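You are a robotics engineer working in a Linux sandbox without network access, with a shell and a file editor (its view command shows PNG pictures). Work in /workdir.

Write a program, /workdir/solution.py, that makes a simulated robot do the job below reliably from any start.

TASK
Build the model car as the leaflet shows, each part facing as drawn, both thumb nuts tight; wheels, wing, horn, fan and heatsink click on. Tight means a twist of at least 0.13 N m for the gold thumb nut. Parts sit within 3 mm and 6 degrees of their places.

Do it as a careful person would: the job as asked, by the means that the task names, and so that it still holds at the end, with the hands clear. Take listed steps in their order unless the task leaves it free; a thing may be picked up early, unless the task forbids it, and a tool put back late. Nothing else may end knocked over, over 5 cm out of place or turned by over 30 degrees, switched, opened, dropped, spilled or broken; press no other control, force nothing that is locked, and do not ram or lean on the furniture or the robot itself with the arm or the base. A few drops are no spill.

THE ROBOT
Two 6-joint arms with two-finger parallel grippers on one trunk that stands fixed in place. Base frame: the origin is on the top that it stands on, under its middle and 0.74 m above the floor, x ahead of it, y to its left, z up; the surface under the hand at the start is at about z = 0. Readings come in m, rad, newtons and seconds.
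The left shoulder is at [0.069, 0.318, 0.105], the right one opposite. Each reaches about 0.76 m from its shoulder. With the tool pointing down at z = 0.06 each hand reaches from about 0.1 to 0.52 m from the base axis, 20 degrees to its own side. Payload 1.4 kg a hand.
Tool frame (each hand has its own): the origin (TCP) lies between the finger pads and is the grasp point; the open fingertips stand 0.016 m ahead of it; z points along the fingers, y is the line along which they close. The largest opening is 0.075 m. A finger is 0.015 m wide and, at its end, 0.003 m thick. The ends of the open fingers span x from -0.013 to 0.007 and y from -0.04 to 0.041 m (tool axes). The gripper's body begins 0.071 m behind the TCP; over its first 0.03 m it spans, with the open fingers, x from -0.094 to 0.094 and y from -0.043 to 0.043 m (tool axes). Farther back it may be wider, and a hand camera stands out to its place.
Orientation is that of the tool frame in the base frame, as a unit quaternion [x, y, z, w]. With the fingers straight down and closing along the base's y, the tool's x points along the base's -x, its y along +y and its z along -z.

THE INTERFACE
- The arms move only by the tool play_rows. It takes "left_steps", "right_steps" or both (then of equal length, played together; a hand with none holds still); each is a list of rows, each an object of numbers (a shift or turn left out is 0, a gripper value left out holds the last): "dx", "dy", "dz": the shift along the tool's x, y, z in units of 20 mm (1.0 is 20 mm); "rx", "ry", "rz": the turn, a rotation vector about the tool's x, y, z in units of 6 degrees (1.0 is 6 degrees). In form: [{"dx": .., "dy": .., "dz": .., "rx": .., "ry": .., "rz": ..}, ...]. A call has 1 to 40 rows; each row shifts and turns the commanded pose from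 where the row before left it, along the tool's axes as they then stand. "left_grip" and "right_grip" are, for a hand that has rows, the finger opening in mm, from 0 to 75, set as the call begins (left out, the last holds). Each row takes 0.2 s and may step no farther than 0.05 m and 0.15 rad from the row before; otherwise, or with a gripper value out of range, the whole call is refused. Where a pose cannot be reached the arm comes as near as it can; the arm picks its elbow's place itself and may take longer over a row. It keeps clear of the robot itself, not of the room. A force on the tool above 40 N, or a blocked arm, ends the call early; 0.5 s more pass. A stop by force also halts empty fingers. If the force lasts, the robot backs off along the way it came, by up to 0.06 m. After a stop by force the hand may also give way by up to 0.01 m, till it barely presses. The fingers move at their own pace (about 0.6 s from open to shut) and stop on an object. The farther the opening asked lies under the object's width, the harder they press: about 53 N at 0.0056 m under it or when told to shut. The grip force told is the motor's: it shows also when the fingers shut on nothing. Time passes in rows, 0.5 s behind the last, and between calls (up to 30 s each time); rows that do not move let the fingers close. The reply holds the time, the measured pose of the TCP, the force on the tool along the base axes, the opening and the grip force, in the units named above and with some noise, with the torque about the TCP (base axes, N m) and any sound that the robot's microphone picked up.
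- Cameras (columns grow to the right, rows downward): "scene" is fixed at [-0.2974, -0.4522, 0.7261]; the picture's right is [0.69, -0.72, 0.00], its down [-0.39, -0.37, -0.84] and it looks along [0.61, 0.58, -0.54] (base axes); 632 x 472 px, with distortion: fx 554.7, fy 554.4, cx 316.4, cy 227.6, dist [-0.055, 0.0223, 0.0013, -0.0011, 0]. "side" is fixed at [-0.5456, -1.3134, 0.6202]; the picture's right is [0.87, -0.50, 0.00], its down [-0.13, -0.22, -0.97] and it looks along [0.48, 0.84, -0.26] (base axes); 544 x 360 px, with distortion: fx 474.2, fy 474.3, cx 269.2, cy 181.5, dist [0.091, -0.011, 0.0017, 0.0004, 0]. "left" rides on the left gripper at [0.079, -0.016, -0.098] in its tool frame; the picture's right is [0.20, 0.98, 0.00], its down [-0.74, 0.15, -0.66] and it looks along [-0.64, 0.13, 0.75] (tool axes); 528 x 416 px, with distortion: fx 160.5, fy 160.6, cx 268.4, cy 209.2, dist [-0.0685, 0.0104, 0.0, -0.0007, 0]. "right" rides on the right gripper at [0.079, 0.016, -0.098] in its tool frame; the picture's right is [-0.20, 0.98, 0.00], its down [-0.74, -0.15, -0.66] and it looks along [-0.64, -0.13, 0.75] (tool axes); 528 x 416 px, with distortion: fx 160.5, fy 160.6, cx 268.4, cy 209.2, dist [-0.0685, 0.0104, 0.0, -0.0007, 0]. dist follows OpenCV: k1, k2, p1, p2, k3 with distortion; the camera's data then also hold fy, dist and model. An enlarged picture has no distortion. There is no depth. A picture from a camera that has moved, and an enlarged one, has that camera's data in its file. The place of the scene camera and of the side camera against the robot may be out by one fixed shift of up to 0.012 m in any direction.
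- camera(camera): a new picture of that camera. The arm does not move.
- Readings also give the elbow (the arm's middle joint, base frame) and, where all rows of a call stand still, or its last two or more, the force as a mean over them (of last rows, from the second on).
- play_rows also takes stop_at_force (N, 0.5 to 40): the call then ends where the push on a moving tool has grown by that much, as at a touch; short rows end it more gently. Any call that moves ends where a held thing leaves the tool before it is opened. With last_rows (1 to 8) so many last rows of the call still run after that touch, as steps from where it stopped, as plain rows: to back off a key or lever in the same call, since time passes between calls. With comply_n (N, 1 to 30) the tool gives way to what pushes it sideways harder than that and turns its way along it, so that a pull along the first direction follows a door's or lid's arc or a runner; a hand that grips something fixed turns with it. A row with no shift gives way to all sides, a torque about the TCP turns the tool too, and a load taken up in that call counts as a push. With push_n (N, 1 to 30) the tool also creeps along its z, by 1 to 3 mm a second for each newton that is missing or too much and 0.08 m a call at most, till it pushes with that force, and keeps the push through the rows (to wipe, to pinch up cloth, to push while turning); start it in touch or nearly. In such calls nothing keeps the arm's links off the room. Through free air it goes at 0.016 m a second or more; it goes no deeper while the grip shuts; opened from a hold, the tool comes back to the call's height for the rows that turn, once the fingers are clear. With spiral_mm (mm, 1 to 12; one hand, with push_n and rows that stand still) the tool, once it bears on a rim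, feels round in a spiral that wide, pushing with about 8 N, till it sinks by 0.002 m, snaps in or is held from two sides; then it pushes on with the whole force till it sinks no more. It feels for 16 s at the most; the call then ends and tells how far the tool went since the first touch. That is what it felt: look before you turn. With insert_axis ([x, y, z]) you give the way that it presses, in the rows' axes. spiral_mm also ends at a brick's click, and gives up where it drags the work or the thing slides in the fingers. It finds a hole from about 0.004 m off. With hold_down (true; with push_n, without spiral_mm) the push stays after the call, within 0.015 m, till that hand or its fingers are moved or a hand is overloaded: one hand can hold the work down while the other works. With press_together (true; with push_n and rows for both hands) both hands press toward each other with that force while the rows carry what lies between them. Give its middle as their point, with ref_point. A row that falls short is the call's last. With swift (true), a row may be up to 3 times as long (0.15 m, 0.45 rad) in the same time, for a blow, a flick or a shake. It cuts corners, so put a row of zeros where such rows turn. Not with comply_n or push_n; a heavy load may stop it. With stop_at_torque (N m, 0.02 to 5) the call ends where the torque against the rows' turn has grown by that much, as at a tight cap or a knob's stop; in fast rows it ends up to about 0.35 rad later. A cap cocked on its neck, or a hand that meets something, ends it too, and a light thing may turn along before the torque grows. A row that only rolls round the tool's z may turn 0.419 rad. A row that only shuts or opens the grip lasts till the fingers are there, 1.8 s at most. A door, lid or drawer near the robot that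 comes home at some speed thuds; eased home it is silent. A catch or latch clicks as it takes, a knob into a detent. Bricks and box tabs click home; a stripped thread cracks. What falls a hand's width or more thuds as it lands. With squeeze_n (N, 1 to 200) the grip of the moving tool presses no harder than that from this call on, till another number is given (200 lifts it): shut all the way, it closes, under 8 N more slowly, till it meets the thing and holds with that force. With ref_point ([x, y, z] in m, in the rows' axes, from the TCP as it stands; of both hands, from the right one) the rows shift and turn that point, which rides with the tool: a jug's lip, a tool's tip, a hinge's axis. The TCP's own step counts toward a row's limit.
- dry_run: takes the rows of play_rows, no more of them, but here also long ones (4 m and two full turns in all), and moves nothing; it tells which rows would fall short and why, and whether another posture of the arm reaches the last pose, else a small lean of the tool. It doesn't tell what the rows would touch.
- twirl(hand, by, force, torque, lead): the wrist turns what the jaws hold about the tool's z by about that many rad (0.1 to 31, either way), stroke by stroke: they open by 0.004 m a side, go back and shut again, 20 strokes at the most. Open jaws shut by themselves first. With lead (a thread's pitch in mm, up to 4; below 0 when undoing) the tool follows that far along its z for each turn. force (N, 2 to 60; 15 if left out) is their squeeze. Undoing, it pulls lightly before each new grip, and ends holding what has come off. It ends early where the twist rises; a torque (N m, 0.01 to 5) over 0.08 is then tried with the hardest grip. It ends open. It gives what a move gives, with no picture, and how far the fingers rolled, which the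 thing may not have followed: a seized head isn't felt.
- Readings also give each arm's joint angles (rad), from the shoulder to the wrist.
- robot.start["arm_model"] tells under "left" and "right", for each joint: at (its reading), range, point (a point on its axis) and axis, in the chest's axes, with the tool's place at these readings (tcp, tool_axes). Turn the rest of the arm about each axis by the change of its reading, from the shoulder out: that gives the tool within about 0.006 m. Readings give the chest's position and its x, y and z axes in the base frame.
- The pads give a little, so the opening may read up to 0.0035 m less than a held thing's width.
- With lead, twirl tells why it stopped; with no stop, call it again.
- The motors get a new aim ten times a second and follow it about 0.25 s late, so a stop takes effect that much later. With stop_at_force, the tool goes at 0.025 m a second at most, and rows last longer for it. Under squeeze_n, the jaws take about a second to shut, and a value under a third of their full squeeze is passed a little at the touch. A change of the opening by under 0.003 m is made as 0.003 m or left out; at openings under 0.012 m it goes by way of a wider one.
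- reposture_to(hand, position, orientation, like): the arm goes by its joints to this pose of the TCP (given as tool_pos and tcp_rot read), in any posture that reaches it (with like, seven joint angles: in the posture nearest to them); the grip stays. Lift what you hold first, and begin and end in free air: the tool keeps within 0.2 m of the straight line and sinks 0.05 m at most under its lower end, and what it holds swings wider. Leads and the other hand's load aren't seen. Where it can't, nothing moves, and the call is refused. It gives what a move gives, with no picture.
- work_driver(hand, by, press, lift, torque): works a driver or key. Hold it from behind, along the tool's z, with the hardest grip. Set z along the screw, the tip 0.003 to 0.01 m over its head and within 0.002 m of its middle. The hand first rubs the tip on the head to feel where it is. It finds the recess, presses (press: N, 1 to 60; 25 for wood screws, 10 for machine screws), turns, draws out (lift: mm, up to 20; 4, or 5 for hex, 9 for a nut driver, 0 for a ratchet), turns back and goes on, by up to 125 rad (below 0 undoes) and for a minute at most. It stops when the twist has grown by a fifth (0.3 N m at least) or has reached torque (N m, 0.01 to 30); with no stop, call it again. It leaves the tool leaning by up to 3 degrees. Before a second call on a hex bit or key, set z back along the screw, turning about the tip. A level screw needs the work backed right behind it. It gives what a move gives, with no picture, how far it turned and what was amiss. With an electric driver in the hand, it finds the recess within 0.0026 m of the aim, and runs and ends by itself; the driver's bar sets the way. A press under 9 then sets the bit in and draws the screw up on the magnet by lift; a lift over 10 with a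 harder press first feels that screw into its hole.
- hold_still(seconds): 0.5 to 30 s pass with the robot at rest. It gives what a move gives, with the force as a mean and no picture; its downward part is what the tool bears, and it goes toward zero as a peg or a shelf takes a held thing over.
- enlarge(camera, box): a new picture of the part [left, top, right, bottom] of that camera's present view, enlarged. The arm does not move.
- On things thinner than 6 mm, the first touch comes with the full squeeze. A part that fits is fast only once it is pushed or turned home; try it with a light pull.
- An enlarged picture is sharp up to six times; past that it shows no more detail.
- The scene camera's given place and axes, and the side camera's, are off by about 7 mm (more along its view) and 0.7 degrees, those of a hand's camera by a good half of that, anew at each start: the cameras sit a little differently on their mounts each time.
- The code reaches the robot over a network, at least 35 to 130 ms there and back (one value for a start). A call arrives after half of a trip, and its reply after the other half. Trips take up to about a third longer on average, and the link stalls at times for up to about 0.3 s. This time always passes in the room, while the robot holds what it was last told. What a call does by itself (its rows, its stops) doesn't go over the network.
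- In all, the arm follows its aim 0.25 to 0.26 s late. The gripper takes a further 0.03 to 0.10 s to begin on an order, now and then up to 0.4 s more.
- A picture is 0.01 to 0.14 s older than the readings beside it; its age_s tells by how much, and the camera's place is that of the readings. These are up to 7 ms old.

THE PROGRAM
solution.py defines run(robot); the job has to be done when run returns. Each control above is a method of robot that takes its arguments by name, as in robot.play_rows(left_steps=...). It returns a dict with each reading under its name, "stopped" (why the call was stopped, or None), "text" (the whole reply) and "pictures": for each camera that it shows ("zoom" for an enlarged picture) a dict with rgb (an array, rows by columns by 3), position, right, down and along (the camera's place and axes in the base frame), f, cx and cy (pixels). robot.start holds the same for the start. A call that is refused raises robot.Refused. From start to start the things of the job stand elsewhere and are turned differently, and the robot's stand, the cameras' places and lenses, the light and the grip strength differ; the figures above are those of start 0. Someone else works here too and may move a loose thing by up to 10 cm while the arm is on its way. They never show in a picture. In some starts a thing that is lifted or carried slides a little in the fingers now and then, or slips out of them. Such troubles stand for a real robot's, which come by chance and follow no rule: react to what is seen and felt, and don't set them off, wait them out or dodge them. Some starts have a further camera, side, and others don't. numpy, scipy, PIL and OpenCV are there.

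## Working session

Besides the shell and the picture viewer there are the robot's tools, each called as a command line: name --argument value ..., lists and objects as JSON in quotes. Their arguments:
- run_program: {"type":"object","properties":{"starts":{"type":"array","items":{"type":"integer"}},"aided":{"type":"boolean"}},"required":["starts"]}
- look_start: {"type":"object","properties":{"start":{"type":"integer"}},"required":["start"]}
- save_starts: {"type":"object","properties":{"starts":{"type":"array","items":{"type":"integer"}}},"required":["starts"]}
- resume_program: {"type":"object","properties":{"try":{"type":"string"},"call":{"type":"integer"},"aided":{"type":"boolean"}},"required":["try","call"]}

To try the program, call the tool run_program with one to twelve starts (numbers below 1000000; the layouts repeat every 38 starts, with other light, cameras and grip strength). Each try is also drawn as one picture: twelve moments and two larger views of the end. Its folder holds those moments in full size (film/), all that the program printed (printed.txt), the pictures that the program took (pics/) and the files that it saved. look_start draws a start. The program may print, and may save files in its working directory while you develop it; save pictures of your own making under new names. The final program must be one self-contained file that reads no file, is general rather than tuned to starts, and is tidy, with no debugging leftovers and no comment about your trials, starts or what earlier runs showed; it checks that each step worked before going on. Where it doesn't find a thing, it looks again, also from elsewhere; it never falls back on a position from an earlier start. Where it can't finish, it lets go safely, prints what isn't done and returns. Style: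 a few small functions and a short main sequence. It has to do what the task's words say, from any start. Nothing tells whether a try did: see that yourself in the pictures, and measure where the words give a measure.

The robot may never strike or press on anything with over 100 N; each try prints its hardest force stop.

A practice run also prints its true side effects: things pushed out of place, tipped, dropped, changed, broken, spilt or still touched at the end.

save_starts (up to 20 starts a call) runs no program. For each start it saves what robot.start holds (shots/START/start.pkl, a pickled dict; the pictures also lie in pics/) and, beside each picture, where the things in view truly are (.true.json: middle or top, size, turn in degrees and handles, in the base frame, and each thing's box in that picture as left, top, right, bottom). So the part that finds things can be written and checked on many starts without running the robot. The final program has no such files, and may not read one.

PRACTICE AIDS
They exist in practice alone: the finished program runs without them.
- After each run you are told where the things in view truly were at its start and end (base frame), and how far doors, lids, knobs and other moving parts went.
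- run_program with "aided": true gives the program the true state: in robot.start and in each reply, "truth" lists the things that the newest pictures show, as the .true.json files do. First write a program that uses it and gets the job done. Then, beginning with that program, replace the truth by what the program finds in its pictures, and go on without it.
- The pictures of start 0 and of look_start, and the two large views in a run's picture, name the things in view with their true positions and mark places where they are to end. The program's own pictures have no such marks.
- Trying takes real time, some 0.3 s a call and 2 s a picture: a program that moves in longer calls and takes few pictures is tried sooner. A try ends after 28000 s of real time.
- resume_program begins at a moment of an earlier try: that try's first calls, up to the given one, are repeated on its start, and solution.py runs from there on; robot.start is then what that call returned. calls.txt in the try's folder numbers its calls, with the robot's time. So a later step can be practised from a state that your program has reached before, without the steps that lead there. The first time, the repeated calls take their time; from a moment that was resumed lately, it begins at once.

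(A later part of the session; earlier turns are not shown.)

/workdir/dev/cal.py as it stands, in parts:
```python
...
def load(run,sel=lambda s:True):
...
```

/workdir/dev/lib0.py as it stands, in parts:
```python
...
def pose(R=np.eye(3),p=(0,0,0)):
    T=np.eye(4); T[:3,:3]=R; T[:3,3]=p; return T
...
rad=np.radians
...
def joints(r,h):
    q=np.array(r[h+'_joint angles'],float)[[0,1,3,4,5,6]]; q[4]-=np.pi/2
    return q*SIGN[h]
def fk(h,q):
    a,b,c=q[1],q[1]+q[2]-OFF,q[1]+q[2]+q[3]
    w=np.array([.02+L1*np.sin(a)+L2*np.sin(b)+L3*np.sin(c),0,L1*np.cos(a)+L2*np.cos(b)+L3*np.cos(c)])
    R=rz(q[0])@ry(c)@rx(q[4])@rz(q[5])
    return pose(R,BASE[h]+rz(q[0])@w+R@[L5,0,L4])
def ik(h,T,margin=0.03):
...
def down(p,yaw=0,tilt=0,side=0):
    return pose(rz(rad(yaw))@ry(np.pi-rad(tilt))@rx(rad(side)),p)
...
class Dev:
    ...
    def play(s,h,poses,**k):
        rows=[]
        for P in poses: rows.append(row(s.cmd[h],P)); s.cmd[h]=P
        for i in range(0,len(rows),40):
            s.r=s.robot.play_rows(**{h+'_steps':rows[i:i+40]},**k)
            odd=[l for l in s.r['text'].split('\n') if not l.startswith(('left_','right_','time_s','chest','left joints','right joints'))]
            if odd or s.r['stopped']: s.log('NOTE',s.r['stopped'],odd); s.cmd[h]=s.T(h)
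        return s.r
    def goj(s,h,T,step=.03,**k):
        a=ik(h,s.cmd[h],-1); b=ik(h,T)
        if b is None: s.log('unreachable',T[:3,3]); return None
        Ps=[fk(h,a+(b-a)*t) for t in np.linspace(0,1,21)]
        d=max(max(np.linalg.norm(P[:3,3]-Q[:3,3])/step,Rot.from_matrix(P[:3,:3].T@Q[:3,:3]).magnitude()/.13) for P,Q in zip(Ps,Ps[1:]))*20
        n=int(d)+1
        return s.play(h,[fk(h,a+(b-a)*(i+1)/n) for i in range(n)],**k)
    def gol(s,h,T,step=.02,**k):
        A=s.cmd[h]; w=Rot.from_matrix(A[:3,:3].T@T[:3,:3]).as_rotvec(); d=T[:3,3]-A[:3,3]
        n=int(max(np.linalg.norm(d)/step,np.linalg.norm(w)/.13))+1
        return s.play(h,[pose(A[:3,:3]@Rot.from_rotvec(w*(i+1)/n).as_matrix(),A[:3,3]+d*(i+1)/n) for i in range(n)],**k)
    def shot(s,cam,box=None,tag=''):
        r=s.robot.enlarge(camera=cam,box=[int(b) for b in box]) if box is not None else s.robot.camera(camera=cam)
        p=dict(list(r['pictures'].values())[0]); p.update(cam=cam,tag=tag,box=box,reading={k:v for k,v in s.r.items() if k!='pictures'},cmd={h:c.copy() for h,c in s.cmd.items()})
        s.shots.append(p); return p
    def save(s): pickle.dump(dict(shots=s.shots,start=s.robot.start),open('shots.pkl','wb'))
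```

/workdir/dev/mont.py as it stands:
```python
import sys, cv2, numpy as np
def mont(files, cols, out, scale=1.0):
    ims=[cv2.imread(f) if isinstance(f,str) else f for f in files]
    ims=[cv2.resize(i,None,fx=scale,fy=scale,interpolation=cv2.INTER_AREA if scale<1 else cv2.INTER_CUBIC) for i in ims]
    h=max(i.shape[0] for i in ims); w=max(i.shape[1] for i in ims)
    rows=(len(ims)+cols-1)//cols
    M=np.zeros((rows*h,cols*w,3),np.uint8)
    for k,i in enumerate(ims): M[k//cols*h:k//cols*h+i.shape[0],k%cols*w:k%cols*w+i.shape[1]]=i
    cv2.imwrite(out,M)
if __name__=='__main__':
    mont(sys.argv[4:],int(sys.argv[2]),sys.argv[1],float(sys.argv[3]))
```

View /workdir/pics/m.png

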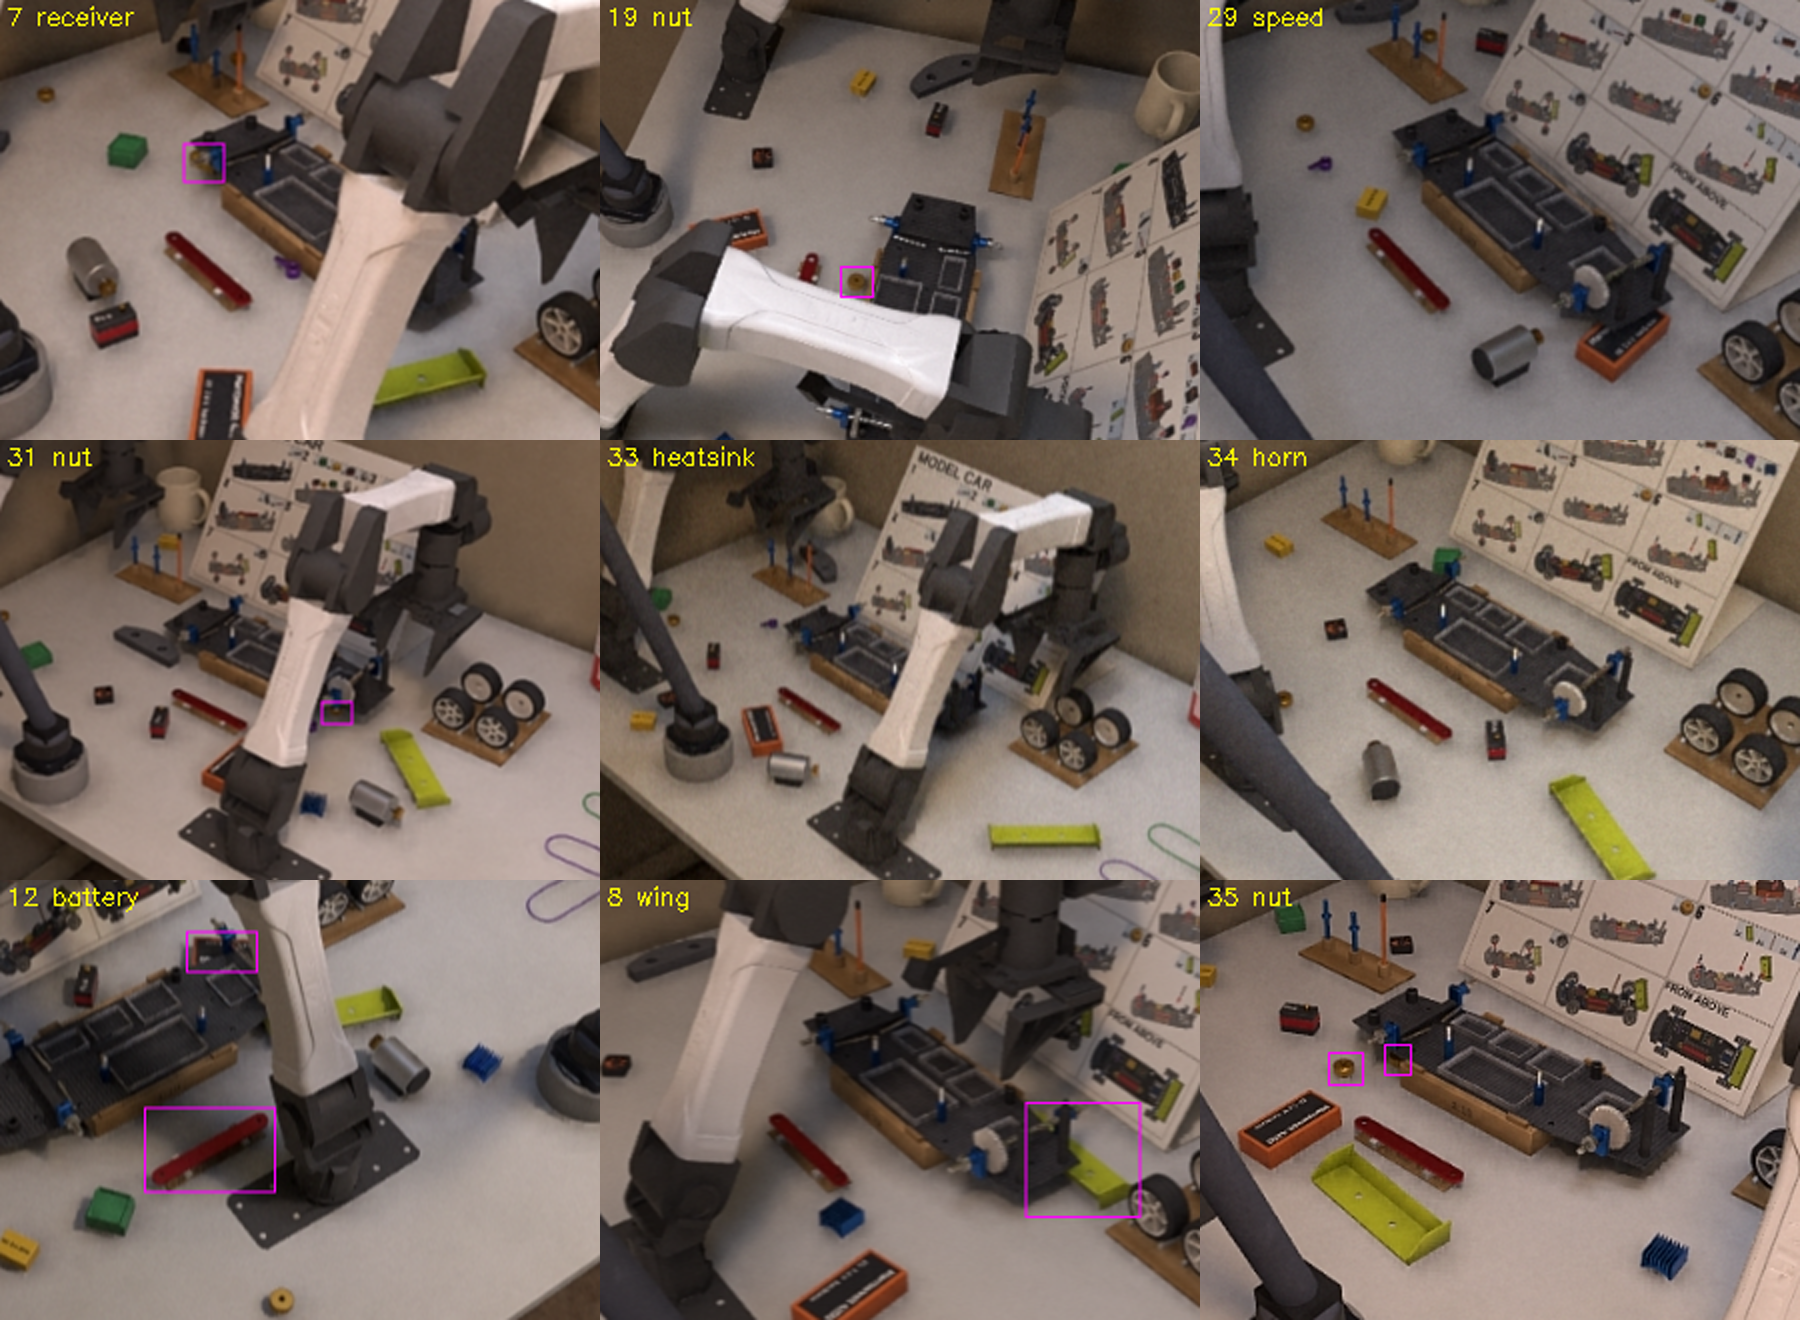

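```bash
cd /workdir
export OMP_NUM_THREADS=1; python3 - <<'E'
import sys; sys.path.insert(0,'dev')
from cal import *
A=load('009_start11'); print([(i,p.tag[0]) for i,p in enumerate(A)][::5],len(A))
B=load('006_start25'); print([(i,p.tag) for i,p in enumerate(B)][::4],len(B))
C=load('006_start0'); print([(i,p.tag) for i,p in enumerate(C)][::4],len(C))
g=lambda p:cv2.getRectSubPix((255*(p.rgb[...,::-1]/255.)**.75).astype(np.uint8),(400,330),(264,208))
mont([g(p) for p in [A[0],A[3],A[10],A[13],A[15],A[18],A[20],A[23],A[26],A[36],A[40],A[43],A[45],A[48],C[20],C[22],B[0],B[1],B[2],B[3]]],5,'pics/m.png')
E
```

```text
[(0, 'steering servo'), (5, 'yellow receiver'), (10, 'green speed controller'), (15, 'battery strap'), (20, 'front bumper'), (25, 'body post'), (30, 'body post'), (35, 'aerial tube'), (40, 'steering horn'), (45, 'gold thumb nut'), (50, 'gold thumb nut'), (55, 'fingers')] 60
[(0, 'car motor'), (4, 'yellow receiver'), (8, 'hardcase battery'), (12, 'battery strap'), (16, 'front bumper'), (20, 'motor heatsink'), (24, 'steering horn'), (28, 'gold thumb nut'), (32, 'rear wing'), (36, 'car wheel'), (40, 'car wheel')] 44
[(0, 'steering servo'), (4, 'green speed controller'), (8, 'body post'), (12, 'body post'), (16, 'aerial tube'), (20, 'cooling fan'), (24, 'rear'), (28, 'front'), (32, 'mid')] 36
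```

View /workdir/pics/m.png

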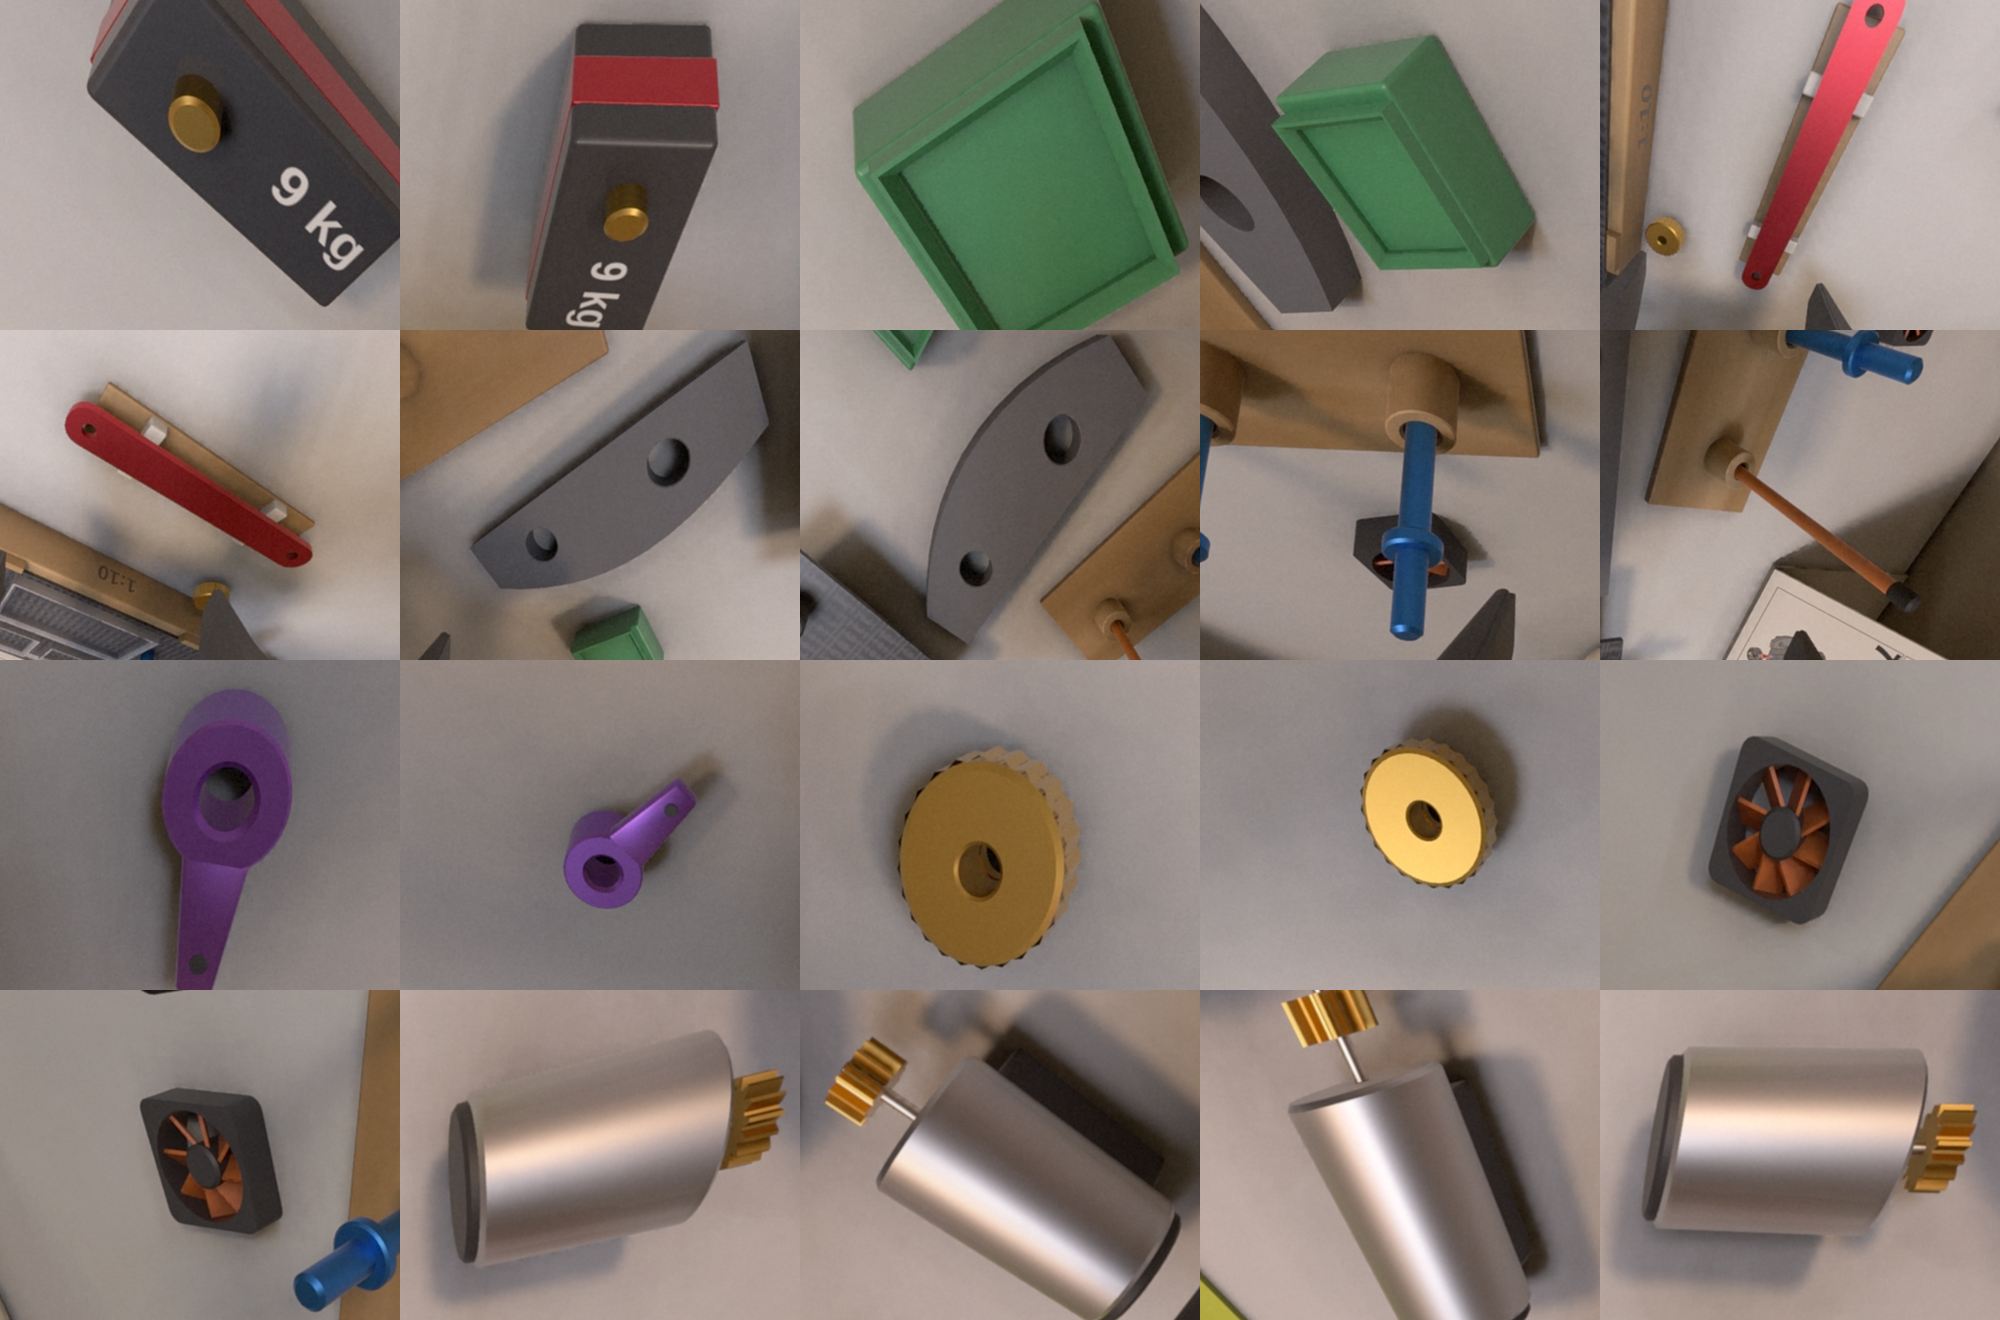

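```bash
cd /workdir; export OMP_NUM_THREADS=1; python3 - <<'E'
import sys; sys.path.insert(0,'dev')
from cal import *
A=load('009_start11'); B=load('006_start25'); C=load('006_start0')
g=lambda p:cv2.resize((255*(p.rgb[...,::-1]/255.)**.75).astype(np.uint8),(400,315),interpolation=cv2.INTER_AREA)
mont([g(p) for p in [A[5],A[8],B[8],B[10],B[20],B[21],B[22],B[23],B[32],B[33],B[34],B[35],B[36],B[38],B[41],B[43],A[55],A[57],A[59],A[28]]],5,'pics/m.png')
E
```

```text
(no output)
```

View /workdir/pics/m.png

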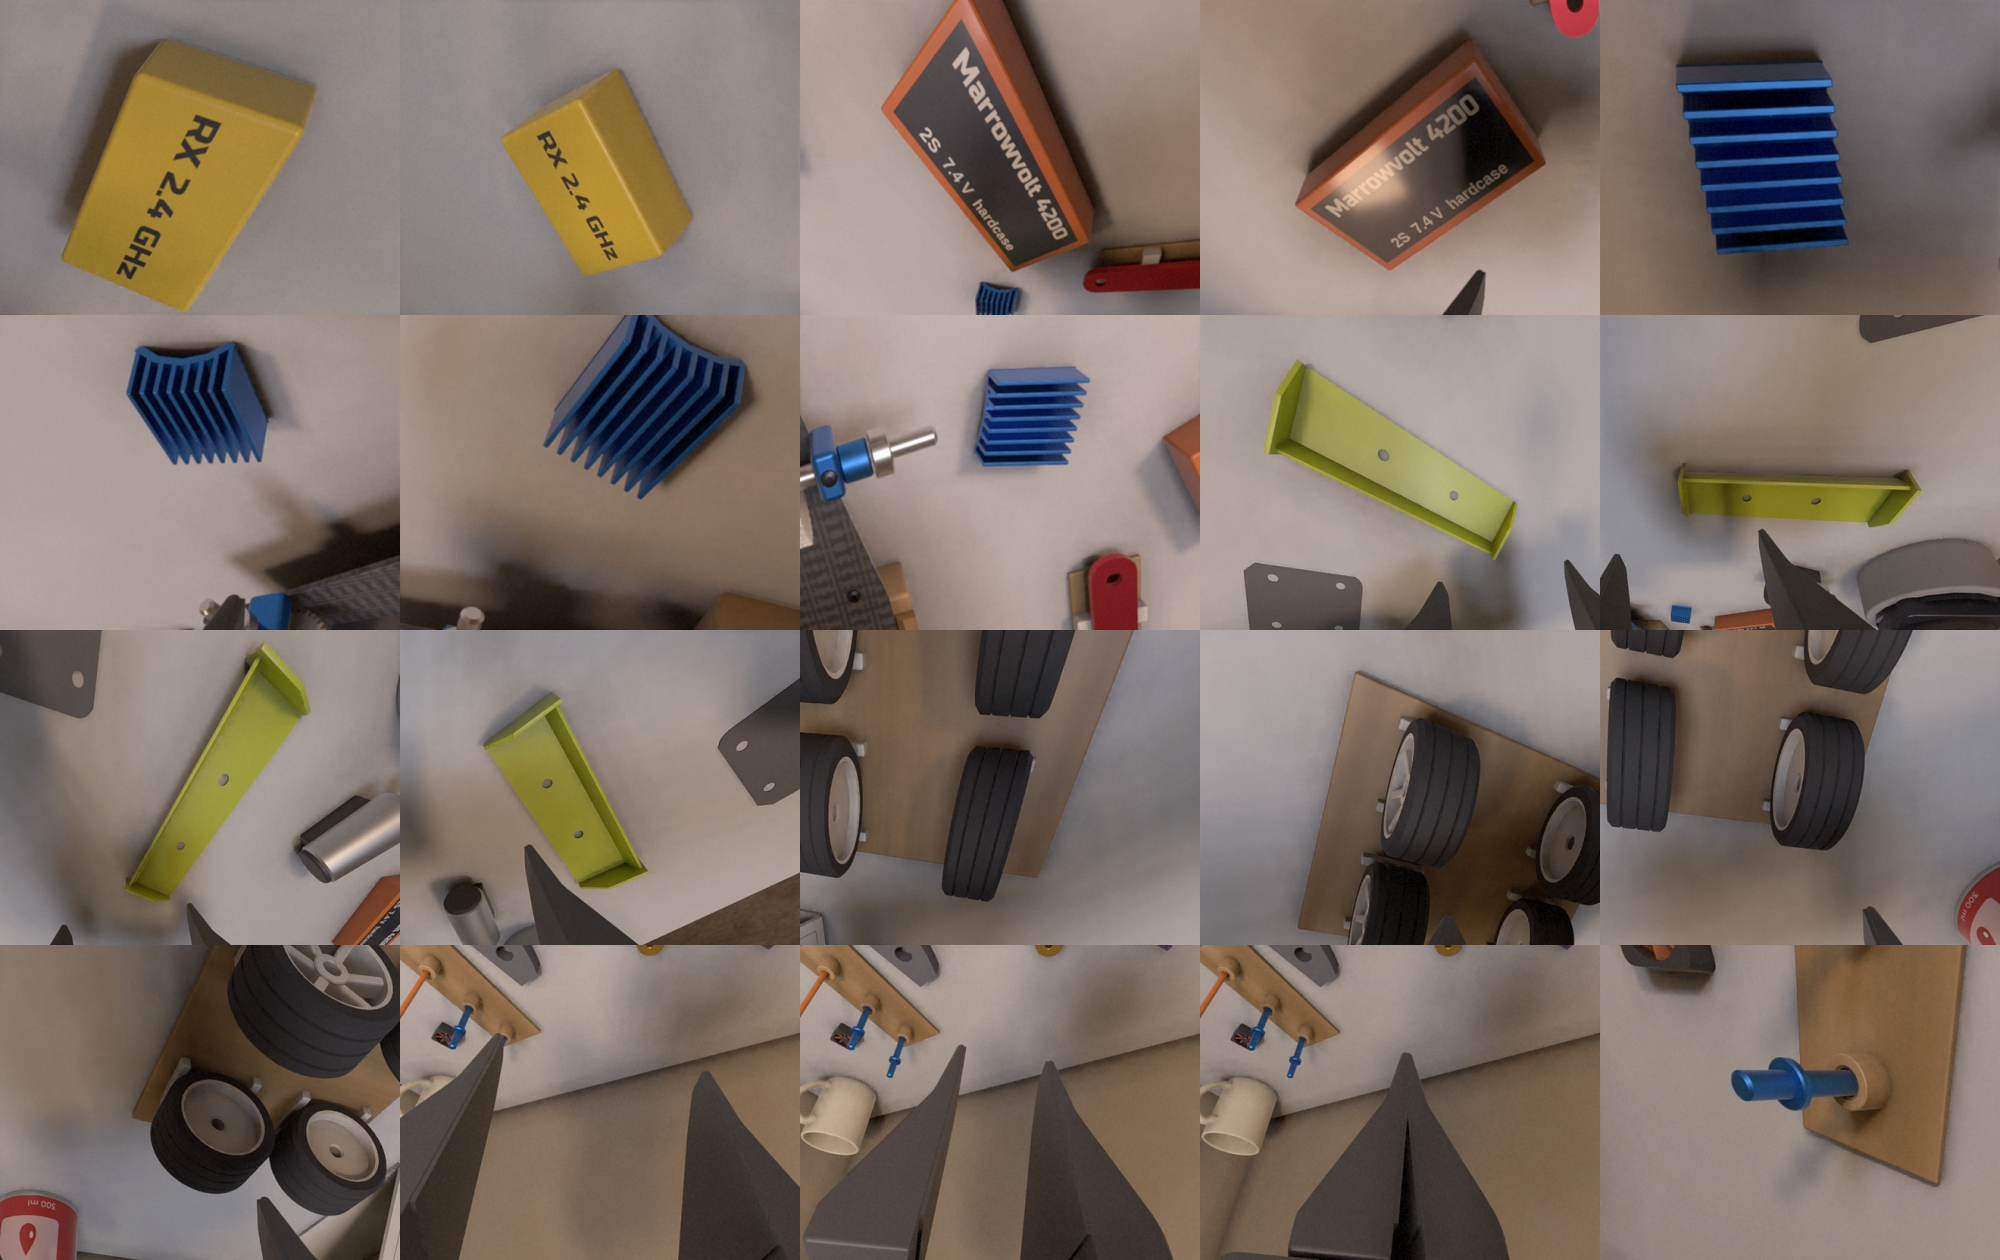

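```bash
cd /workdir; cat > solution.py <<'E'
import sys; sys.path.insert(0,'/workdir/dev')
from lib0 import *
def run(robot):
    d=Dev(robot); rng=np.random.default_rng(1); out=[]
    for h,s in (('left',1),('right',-1)):
        T=d.T(h); T[2,3]+=.02; d.gol(h,T)
        d.goj(h,down([.27,s*.3,.17],0,15))
    d.shot('scene',[150,0,632,360],'leaflet')
    for h,s in (('left',1),('right',-1)):
        for p,yaw,tilt in (([.25,s*.3,.15],0,5),([.38,s*.22,.16],-20*s,20),([.42,s*.1,.17],-30*s,35)):
            d.goj(h,down(p,yaw,tilt)); q0=ik(h,d.cmd[h]); q=q0.copy()
            for i in range(22):
                if i: 
                    q=q0+rad(rng.normal(size=6)*[.5,.5,.5,.8,.8,.8]) if i%3==0 else q+rad(rng.normal(size=6)*.2)
                    d.play(h,[fk(h,q)]*(1 if i%2 else 2))
                out.append((h,q.copy(),joints(d.r,h),ik(h,d.T(h),-1),d.r['time_s'],d.r[h+'_contact_force'],0))
                if i%7==6:
                    d.r=robot.hold_still(seconds=2); out.append((h,q.copy(),joints(d.r,h),ik(h,d.T(h),-1),d.r['time_s'],d.r[h+'_contact_force'],1))
        d.goj(h,down([.27,s*.3,.17],0,15))
    pickle.dump(out,open('band.pkl','wb')); d.save()
E
```

```text
(no output)
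```

run_program --starts '[1,6,30]'

```text
start 1: the program ran to its end; ended at 181 s after 157 calls; force stops 0; side effects: none; picture: runs/010_start1/film.png
truly, at the start (base frame, m): car motor middle [0.208, -0.336, 0.022], turned -119.0 degrees; steering servo middle [0.259, 0.186, 0.017], turned 25.0 degrees; yellow receiver middle [0.183, 0.033, 0.009], turned 114.0 degrees; green speed controller middle [0.3, 0.25, 0.012], turned -128.0 degrees; hardcase battery middle [0.228, -0.127, 0.012], turned -153.0 degrees; battery strap middle [0.245, 0.03, 0.012], turned -90.0 degrees; front bumper middle [0.555, 0.418, 0.008], turned -162.0 degrees; body post middle [0.475, 0.39, 0.04], turned -90.0 degrees; body post middle [0.475, 0.34, 0.04], turned -90.0 degrees; aerial tube middle [0.474, 0.287, 0.061], turned -90.0 degrees; motor heatsink middle [0.278, -0.218, 0.009], turned 143.0 degrees; steering horn middle [0.219, 0.317, 0.006], turned -121.0 degrees; cooling fan middle [0.257, 0.426, 0.006], turned 78.0 degrees; gold thumb nut middle [0.401, 0.368, 0.007], turned -107.0 degrees; gold thumb nut middle [0.324, 0.46, 0.007], turned 168.0 degrees; rear wing middle [0.366, -0.295, 0.011], turned 6.0 degrees
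truly, at the end (base frame, m): car motor middle [0.208, -0.336, 0.022], turned -119.0 degrees; steering servo middle [0.259, 0.186, 0.017], turned 25.0 degrees; yellow receiver middle [0.183, 0.033, 0.009], turned 114.0 degrees; green speed controller middle [0.3, 0.25, 0.012], turned -128.0 degrees; hardcase battery middle [0.228, -0.127, 0.012], turned -153.0 degrees; battery strap middle [0.245, 0.03, 0.012], turned -90.0 degrees; front bumper middle [0.555, 0.418, 0.008], turned -162.0 degrees; body post middle [0.475, 0.39, 0.04], turned -90.0 degrees; body post middle [0.475, 0.34, 0.04], turned -90.0 degrees; aerial tube middle [0.474, 0.287, 0.061], turned -90.0 degrees; motor heatsink middle [0.278, -0.218, 0.009], turned 143.0 degrees; steering horn middle [0.219, 0.317, 0.006], turned -121.0 degrees; cooling fan middle [0.257, 0.426, 0.006], turned 78.0 degrees; gold thumb nut middle [0.401, 0.368, 0.007], turned -107.0 degrees; gold thumb nut middle [0.324, 0.46, 0.007], turned 168.0 degrees; rear wing middle [0.366, -0.295, 0.011], turned 6.0 degrees

start 6: the program ran to its end; ended at 187 s after 157 calls; force stops 0; side effects: none; picture: runs/010_start6/film.png
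truly, at the start (base frame, m): car motor middle [0.153, -0.189, 0.022], turned -46.0 degrees; steering servo middle [0.275, 0.366, 0.017], turned 27.0 degrees; yellow receiver middle [0.259, 0.449, 0.009], turned -137.0 degrees; green speed controller middle [0.224, 0.562, 0.012], turned 137.0 degrees; hardcase battery middle [0.117, 0.114, 0.012], turned 148.0 degrees; battery strap middle [0.245, 0.13, 0.012], turned -90.0 degrees; front bumper middle [0.368, 0.427, 0.008], turned -163.0 degrees; body post middle [0.475, 0.49, 0.04], turned -90.0 degrees; body post middle [0.475, 0.44, 0.04], turned -90.0 degrees; aerial tube middle [0.474, 0.387, 0.061], turned -90.0 degrees; motor heatsink middle [0.491, -0.321, 0.009], turned -113.0 degrees; steering horn middle [0.236, 0.257, 0.006], turned -95.0 degrees; gold thumb nut middle [0.322, 0.559, 0.007], turned 40.0 degrees; gold thumb nut middle [0.611, 0.402, 0.007], turned 10.0 degrees; rear wing middle [0.294, -0.056, 0.011], turned 180.0 degrees; car wheel middle [0.44, -0.161, 0.034], turned -90.0 degrees
truly, at the end (base frame, m): car motor middle [0.153, -0.189, 0.022], turned -46.0 degrees; steering servo middle [0.275, 0.366, 0.017], turned 27.0 degrees; yellow receiver middle [0.259, 0.449, 0.009], turned -137.0 degrees; green speed controller middle [0.224, 0.562, 0.012], turned 137.0 degrees; hardcase battery middle [0.117, 0.114, 0.012], turned 148.0 degrees; battery strap middle [0.245, 0.13, 0.012], turned -90.0 degrees; front bumper middle [0.368, 0.427, 0.008], turned -163.0 degrees; body post middle [0.475, 0.49, 0.04], turned -90.0 degrees; body post middle [0.475, 0.44, 0.04], turned -90.0 degrees; aerial tube middle [0.474, 0.387, 0.061], turned -90.0 degrees; motor heatsink middle [0.491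, -0.321, 0.009], turned -113.0 degrees; steering horn middle [0.236, 0.257, 0.006], turned -95.0 degrees; cooling fan middle [0.382, 0.326, 0.006], turned 42.0 degrees; gold thumb nut middle [0.322, 0.559, 0.007], turned 40.0 degrees; gold thumb nut middle [0.611, 0.402, 0.007], turned 10.0 degrees; rear wing middle [0.294, -0.056, 0.011], turned 180.0 degrees

start 30: the program ran to its end; ended at 173 s after 157 calls; force stops 0; side effects: none; picture: runs/010_start30/film.png
truly, at the start (base frame, m): car motor middle [0.235, -0.205, 0.022], turned 104.0 degrees; yellow receiver middle [0.35, 0.178, 0.009], turned 70.0 degrees; green speed controller middle [0.27, 0.105, 0.012], turned -82.0 degrees; hardcase battery middle [0.099, -0.104, 0.012], turned 137.0 degrees; battery strap middle [0.245, -0.07, 0.012], turned -90.0 degrees; front bumper middle [0.45, 0.358, 0.008], turned 92.0 degrees; body post middle [0.475, 0.29, 0.04], turned -90.0 degrees; body post middle [0.475, 0.24, 0.04], turned -90.0 degrees; aerial tube middle [0.474, 0.187, 0.061], turned -90.0 degrees; motor heatsink middle [0.452, -0.223, 0.009], turned 158.0 degrees; steering horn middle [0.191, -0.12, 0.006], turned 163.0 degrees; cooling fan middle [0.144, -0.023, 0.006], turned 85.0 degrees; gold thumb nut middle [0.269, 0.328, 0.007], turned -21.0 degrees; gold thumb nut middle [0.338, -0.195, 0.007], turned -26.0 degrees; rear wing middle [0.287, -0.373, 0.011], turned 62.0 degrees; car wheel middle [0.44, -0.361, 0.034], turned -90.0 degrees
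truly, at the end (base frame, m): car motor middle [0.235, -0.205, 0.022], turned 104.0 degrees; yellow receiver middle [0.35, 0.178, 0.009], turned 70.0 degrees; green speed controller middle [0.27, 0.105, 0.012], turned -82.0 degrees; hardcase battery middle [0.099, -0.104, 0.012], turned 137.0 degrees; battery strap middle [0.245, -0.07, 0.012], turned -90.0 degrees; front bumper middle [0.45, 0.358, 0.008], turned 92.0 degrees; body post middle [0.475, 0.29, 0.04], turned -90.0 degrees; body post middle [0.475, 0.24, 0.04], turned -90.0 degrees; aerial tube middle [0.474, 0.187, 0.061], turned -90.0 degrees; motor heatsink middle [0.452, -0.223, 0.009], turned 158.0 degrees; steering horn middle [0.191, -0.12, 0.006], turned 163.0 degrees; gold thumb nut middle [0.269, 0.328, 0.007], turned -21.0 degrees; gold thumb nut middle [0.338, -0.195, 0.007], turned -26.0 degrees; rear wing middle [0.287, -0.373, 0.011], turned 62.0 degrees; car wheel middle [0.44, -0.361, 0.034], turned -90.0 degrees; car wheel middle [0.52, -0.361, 0.034], turned -90.0 degrees
```

```bash
cd /workdir; export OMP_NUM_THREADS=1; cat > dev/t2.py <<'E'
import pickle,numpy as np,sys,cv2
sys.path.insert(0,'dev')
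from mont import mont
np.set_printoptions(precision=2,suppress=True,linewidth=170)
ims=[]
for st in (1,6,30):
    o=pickle.load(open(f'runs/010_start{st}/band.pkl','rb'))
    c=np.degrees([x[1] for x in o]); r=np.degrees([x[2] for x in o]); t=np.degrees([x[3] for x in o]); hold=np.array([x[6] for x in o])
    print('start',st,'joint-vs-pose',(r-t).std(0),'creep',np.sqrt((np.diff(r,axis=0)[hold[1:]==1]**2).mean(0)))
    for g in range(6):
        s=slice(25*g,25*g+25); e=(r-c)[s]; print(g,o[25*g][0][0],'mid',(e.max(0)+e.min(0))/2,'half',(e.max(0)-e.min(0))/2)
    if st==1:
        for j in (0,1,3):
            print(j,'dc',np.diff(c[25:50,j])); print('  dr',np.diff(r[25:50,j])); print('  e ',(r-c)[26:50,j])
    ims.append(pickle.load(open(f'runs/010_start{st}/shots.pkl','rb'))['shots'][0]['rgb'][...,::-1])
mont(ims,3,'pics/m.png')
E
python3 dev/t2.py
```

```text
start 1 joint-vs-pose [0.05 0.06 0.08 0.07 0.07 0.07] creep [0.06 0.04 0.05 0.03 0.06 0.03]
0 l mid [-0.09 -0.15  0.24 -0.24 -0.    0.  ] half [0.31 0.33 0.43 0.6  0.36 0.4 ]
1 l mid [ 0.11 -0.    0.31 -0.24 -0.12  0.12] half [0.34 0.51 0.4  0.32 0.51 0.29]
2 l mid [ 0.06  0.16  0.01 -0.19  0.06  0.12] half [0.23 0.37 0.55 0.59 0.5  0.23]
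3 r mid [-0.12 -0.11 -0.01 -0.04  0.   -0.08] half [0.28 0.47 0.52 0.5  0.37 0.43]
4 r mid [-0.05  0.21 -0.18  0.27  0.15  0.07] half [0.25 0.49 0.52 0.62 0.39 0.32]
5 r mid [-0.02  0.22 -0.06  0.25 -0.05 -0.07] half [0.31 0.59 0.45 0.3  0.44 0.37]
0 dc [-0.25 -0.08  0.33  0.1   0.17 -0.86  0.   -0.13 -0.12 -0.    0.1  -0.16  1.37  0.11  0.   -0.13 -0.21 -0.09 -0.06 -0.67  0.08  0.02  0.   -0.3 ]
  dr [-0.52 -0.11  0.23  0.    0.   -0.4   0.   -0.52  0.    0.11  0.11 -0.23  1.2   0.4   0.   -0.17 -0.34  0.    0.   -0.86  0.06 -0.06  0.   -0.23]
  e  [ 0.18  0.15  0.05 -0.06 -0.22  0.24  0.24 -0.15 -0.04  0.08  0.1   0.02 -0.15  0.15  0.15  0.11 -0.03  0.06  0.12 -0.07 -0.09 -0.17 -0.17 -0.1 ]
1 dc [ 0.12  0.06 -0.74 -0.08 -0.12  0.84  0.    0.05 -0.03  0.31  0.03  0.02 -1.82 -0.21  0.   -0.    1.25 -0.04 -0.03  0.02  0.05 -0.04  0.    0.67]
  dr [ 0.11  0.11 -0.11  0.   -0.52  0.23  0.    0.46  0.    0.11  0.23  0.06 -1.66 -0.34  0.    0.    1.2   0.    0.   -0.06  0.    0.    0.    0.4 ]
  e  [-0.26 -0.2   0.42  0.5   0.11 -0.51 -0.51 -0.1  -0.07 -0.27 -0.07 -0.03  0.13 -0.01 -0.01 -0.   -0.05 -0.01  0.02 -0.06 -0.11 -0.07 -0.07 -0.34]
3 dc [-0.1  -0.17  1.44  0.09 -0.18 -1.07  0.    0.13  0.02 -1.09  0.57  0.03 -0.96  0.4   0.    0.37  0.07  0.01 -0.11  0.87  0.15 -0.32  0.    0.1 ]
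  dr [-0.23  0.    0.8   0.17 -0.06 -0.69  0.    0.06  0.   -0.97  0.29  0.   -0.8   0.23 -0.11  0.52  0.17  0.    0.    0.69 -0.06  0.06  0.    0.  ]
  e  [-0.1   0.07 -0.56 -0.47 -0.35  0.03  0.03 -0.04 -0.06  0.05 -0.23 -0.27 -0.11 -0.28 -0.4  -0.25 -0.15 -0.16 -0.05 -0.23 -0.44 -0.07 -0.07 -0.17]
start 6 joint-vs-pose [0.05 0.05 0.07 0.06 0.06 0.06] creep [0.06 0.03 0.05 0.   0.07 0.04]
0 l mid [ 0.14  0.16  0.03  0.01 -0.01  0.22] half [0.32 0.4  0.36 0.35 0.41 0.48]
1 l mid [ 0.08  0.3  -0.11  0.02  0.11 -0.09] half [0.27 0.52 0.57 0.5  0.45 0.58]
2 l mid [ 0.03  0.25 -0.15  0.2   0.03  0.06] half [0.29 0.61 0.63 0.46 0.47 0.29]
3 r mid [-0.04 -0.08  0.05 -0.08  0.01  0.03] half [0.29 0.38 0.35 0.29 0.33 0.46]
4 r mid [-0.12  0.04  0.12 -0.02  0.03  0.07] half [0.18 0.43 0.45 0.62 0.37 0.32]
5 r mid [ 0.02 -0.1   0.29  0.04 -0.12 -0.1 ] half [0.34 0.73 0.61 0.72 0.36 0.4 ]
start 30 joint-vs-pose [0.05 0.06 0.07 0.07 0.06 0.07] creep [0.02 0.03 0.04 0.03 0.03 0.05]
0 l mid [-0.07  0.1   0.12 -0.01 -0.16 -0.1 ] half [0.29 0.47 0.44 0.48 0.4  0.39]
1 l mid [ 0.1   0.24 -0.13  0.15 -0.09 -0.04] half [0.35 0.57 0.55 0.54 0.37 0.42]
2 l mid [-0.    0.17 -0.19  0.17  0.    0.13] half [0.19 0.58 0.42 0.43 0.45 0.25]
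3 r mid [-0.1   0.01  0.17 -0.11  0.01 -0.09] half [0.24 0.47 0.34 0.32 0.38 0.36]
4 r mid [-0.05 -0.01  0.15 -0.02  0.03 -0.  ] half [0.31 0.47 0.42 0.51 0.26 0.36]
5 r mid [ 0.03 -0.06  0.14 -0.01  0.05 -0.01] half [0.33 0.52 0.43 0.32 0.3  0.31]
```

```bash
cd /workdir; export OMP_NUM_THREADS=1; cat > dev/plot.py <<'E'
import numpy as np,cv2
def scatter(series,xr,yr,title='',size=(400,330),line=False):
    W,H=size; im=np.full((H,W,3),255,np.uint8); f=lambda x,y:(int((x-xr[0])/(xr[1]-xr[0])*W),int(H-(y-yr[0])/(yr[1]-yr[0])*H))
    cv2.line(im,f(xr[0],0),f(xr[1],0),(180,180,180)); cv2.line(im,f(0,yr[0]),f(0,yr[1]),(180,180,180))
    for (x,y),c in zip(series,[(200,0,0),(0,0,220),(0,150,0),(0,0,0),(200,0,200),(0,170,170)]):
        P=[f(a,b) for a,b in zip(x,y)]
        for p in P: cv2.circle(im,p,2,c,-1)
        if line: cv2.polylines(im,[np.array(P)],False,c)
    cv2.putText(im,f'{title} x{xr} y{yr}',(3,12),0,.4,(0,0,0)); cv2.rectangle(im,(0,0),(W-1,H-1),(0,0,0)); return im
E
cat > dev/t2.py <<'E'
import pickle,numpy as np,sys,cv2
sys.path.insert(0,'dev')
from mont import mont
from plot import scatter
rows=[]
for st in (1,6,30):
    o=pickle.load(open(f'runs/010_start{st}/band.pkl','rb'))
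    c=np.degrees([x[1] for x in o]); r=np.degrees([x[2] for x in o]); hold=np.array([x[6] for x in o]); t=np.array([x[4] for x in o])
    for k in range(1,150):
        if k%25 and not hold[k]: rows.append((c[k]-r[k-1],r[k]-r[k-1],c[k]-c[k-1],r[k]-c[k],np.full(6,t[k]-t[k-1])))
R=np.array(rows); print(np.percentile(R[:,4,0],[0,10,50,90,100]))
ims=[scatter([(R[:,0,j],R[:,1,j])],(-1.5,1.5),(-1.5,1.5),f'J{j+1} move vs demand') for j in (0,1,2,3,5)]+[scatter([(R[:,2,j],R[:,3,j])],(-2.5,2.5),(-1,1),f'J{j+1} err vs dc') for j in (0,1,2,3,5)]
mont(ims,5,'pics/m.png')
E
python3 dev/t2.py
```

```text
[0.7 0.8 0.9 1.  1.2]
```

View /workdir/pics/m.png

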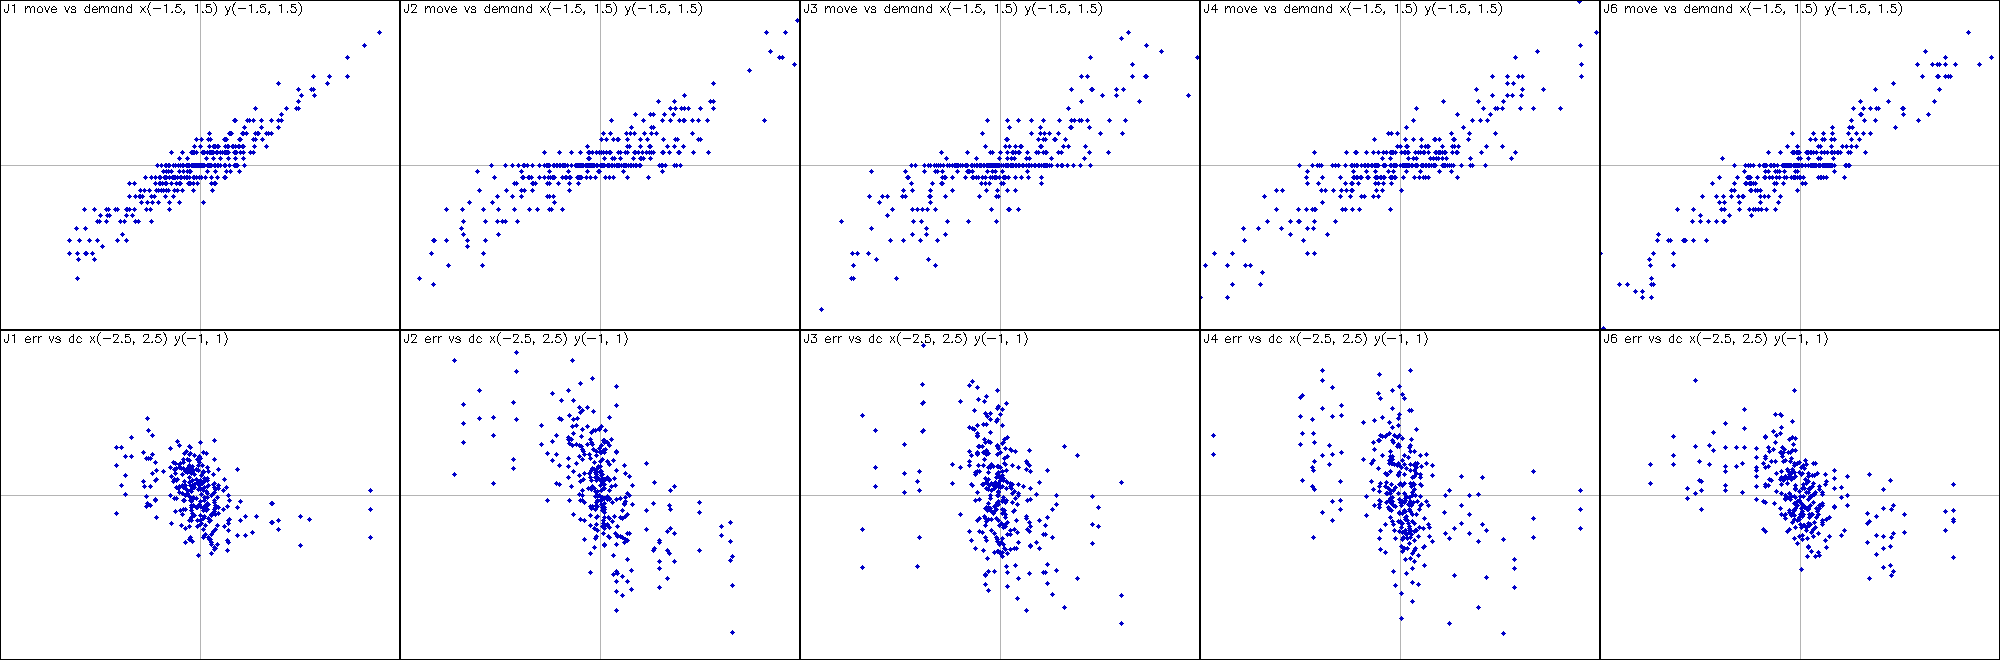

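```bash
cd /workdir; cat > solution.py <<'E'
import sys; sys.path.insert(0,'/workdir/dev')
from lib0 import *
def err(A,B): return np.r_[(B[:3,3]-A[:3,3])*1000,np.degrees(Rot.from_matrix(B[:3,:3]@A[:3,:3].T).as_rotvec())]
def add(A,e): return pose(Rot.from_rotvec(rad(e[3:])).as_matrix()@A[:3,:3],A[:3,3]+e[:3]/1000)
def run(robot):
    d=Dev(robot); rng=np.random.default_rng(int(d.r['right_tool_pos'][2]*1e5)); out=[]
    h,s='right',-1
    T=d.T(h); T[2,3]+=.02; d.gol(h,T); d.goj(h,down([.27,s*.3,.17],0,15))
    for k in range(35):
        mode=k%7
        G=add(down([.36,s*.22,.16],20,20),rng.normal(size=6)*[8,8,5,3,3,10]); es=[]
        d.gol(h,G); es.append(err(G,d.T(h))); t0=d.r['time_s']
        for i in range(5):
            if mode==0: d.play(h,[G])
            if mode==1: d.play(h,[G]*8)
            if mode==2: d.play(h,[add(d.cmd[h],-es[-1])])
            if mode==3: d.play(h,[add(d.cmd[h],-.6*es[-1])])
            if mode==4: d.play(h,[add(d.cmd[h],-es[-1]*[1,1,1,0,0,0])]*3)
            if mode==5:
                q=ik(h,G); d.play(h,[fk(h,q+rad(a)*np.array([.6,1,-1,1,1,1])) for a in (.8,-.7,.6,-.5,.4,-.3,.2,-.1,0)])
            if mode==6:
                C=add(d.cmd[h],-es[-1]*.7); d.play(h,[add(C,-es[-1]*1.5),C,C])
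            es.append(err(G,d.T(h)))
        out.append((mode,np.array(es),d.r['time_s']-t0))
    pickle.dump(out,open('band.pkl','wb'))
E
```

```text
(no output)
```

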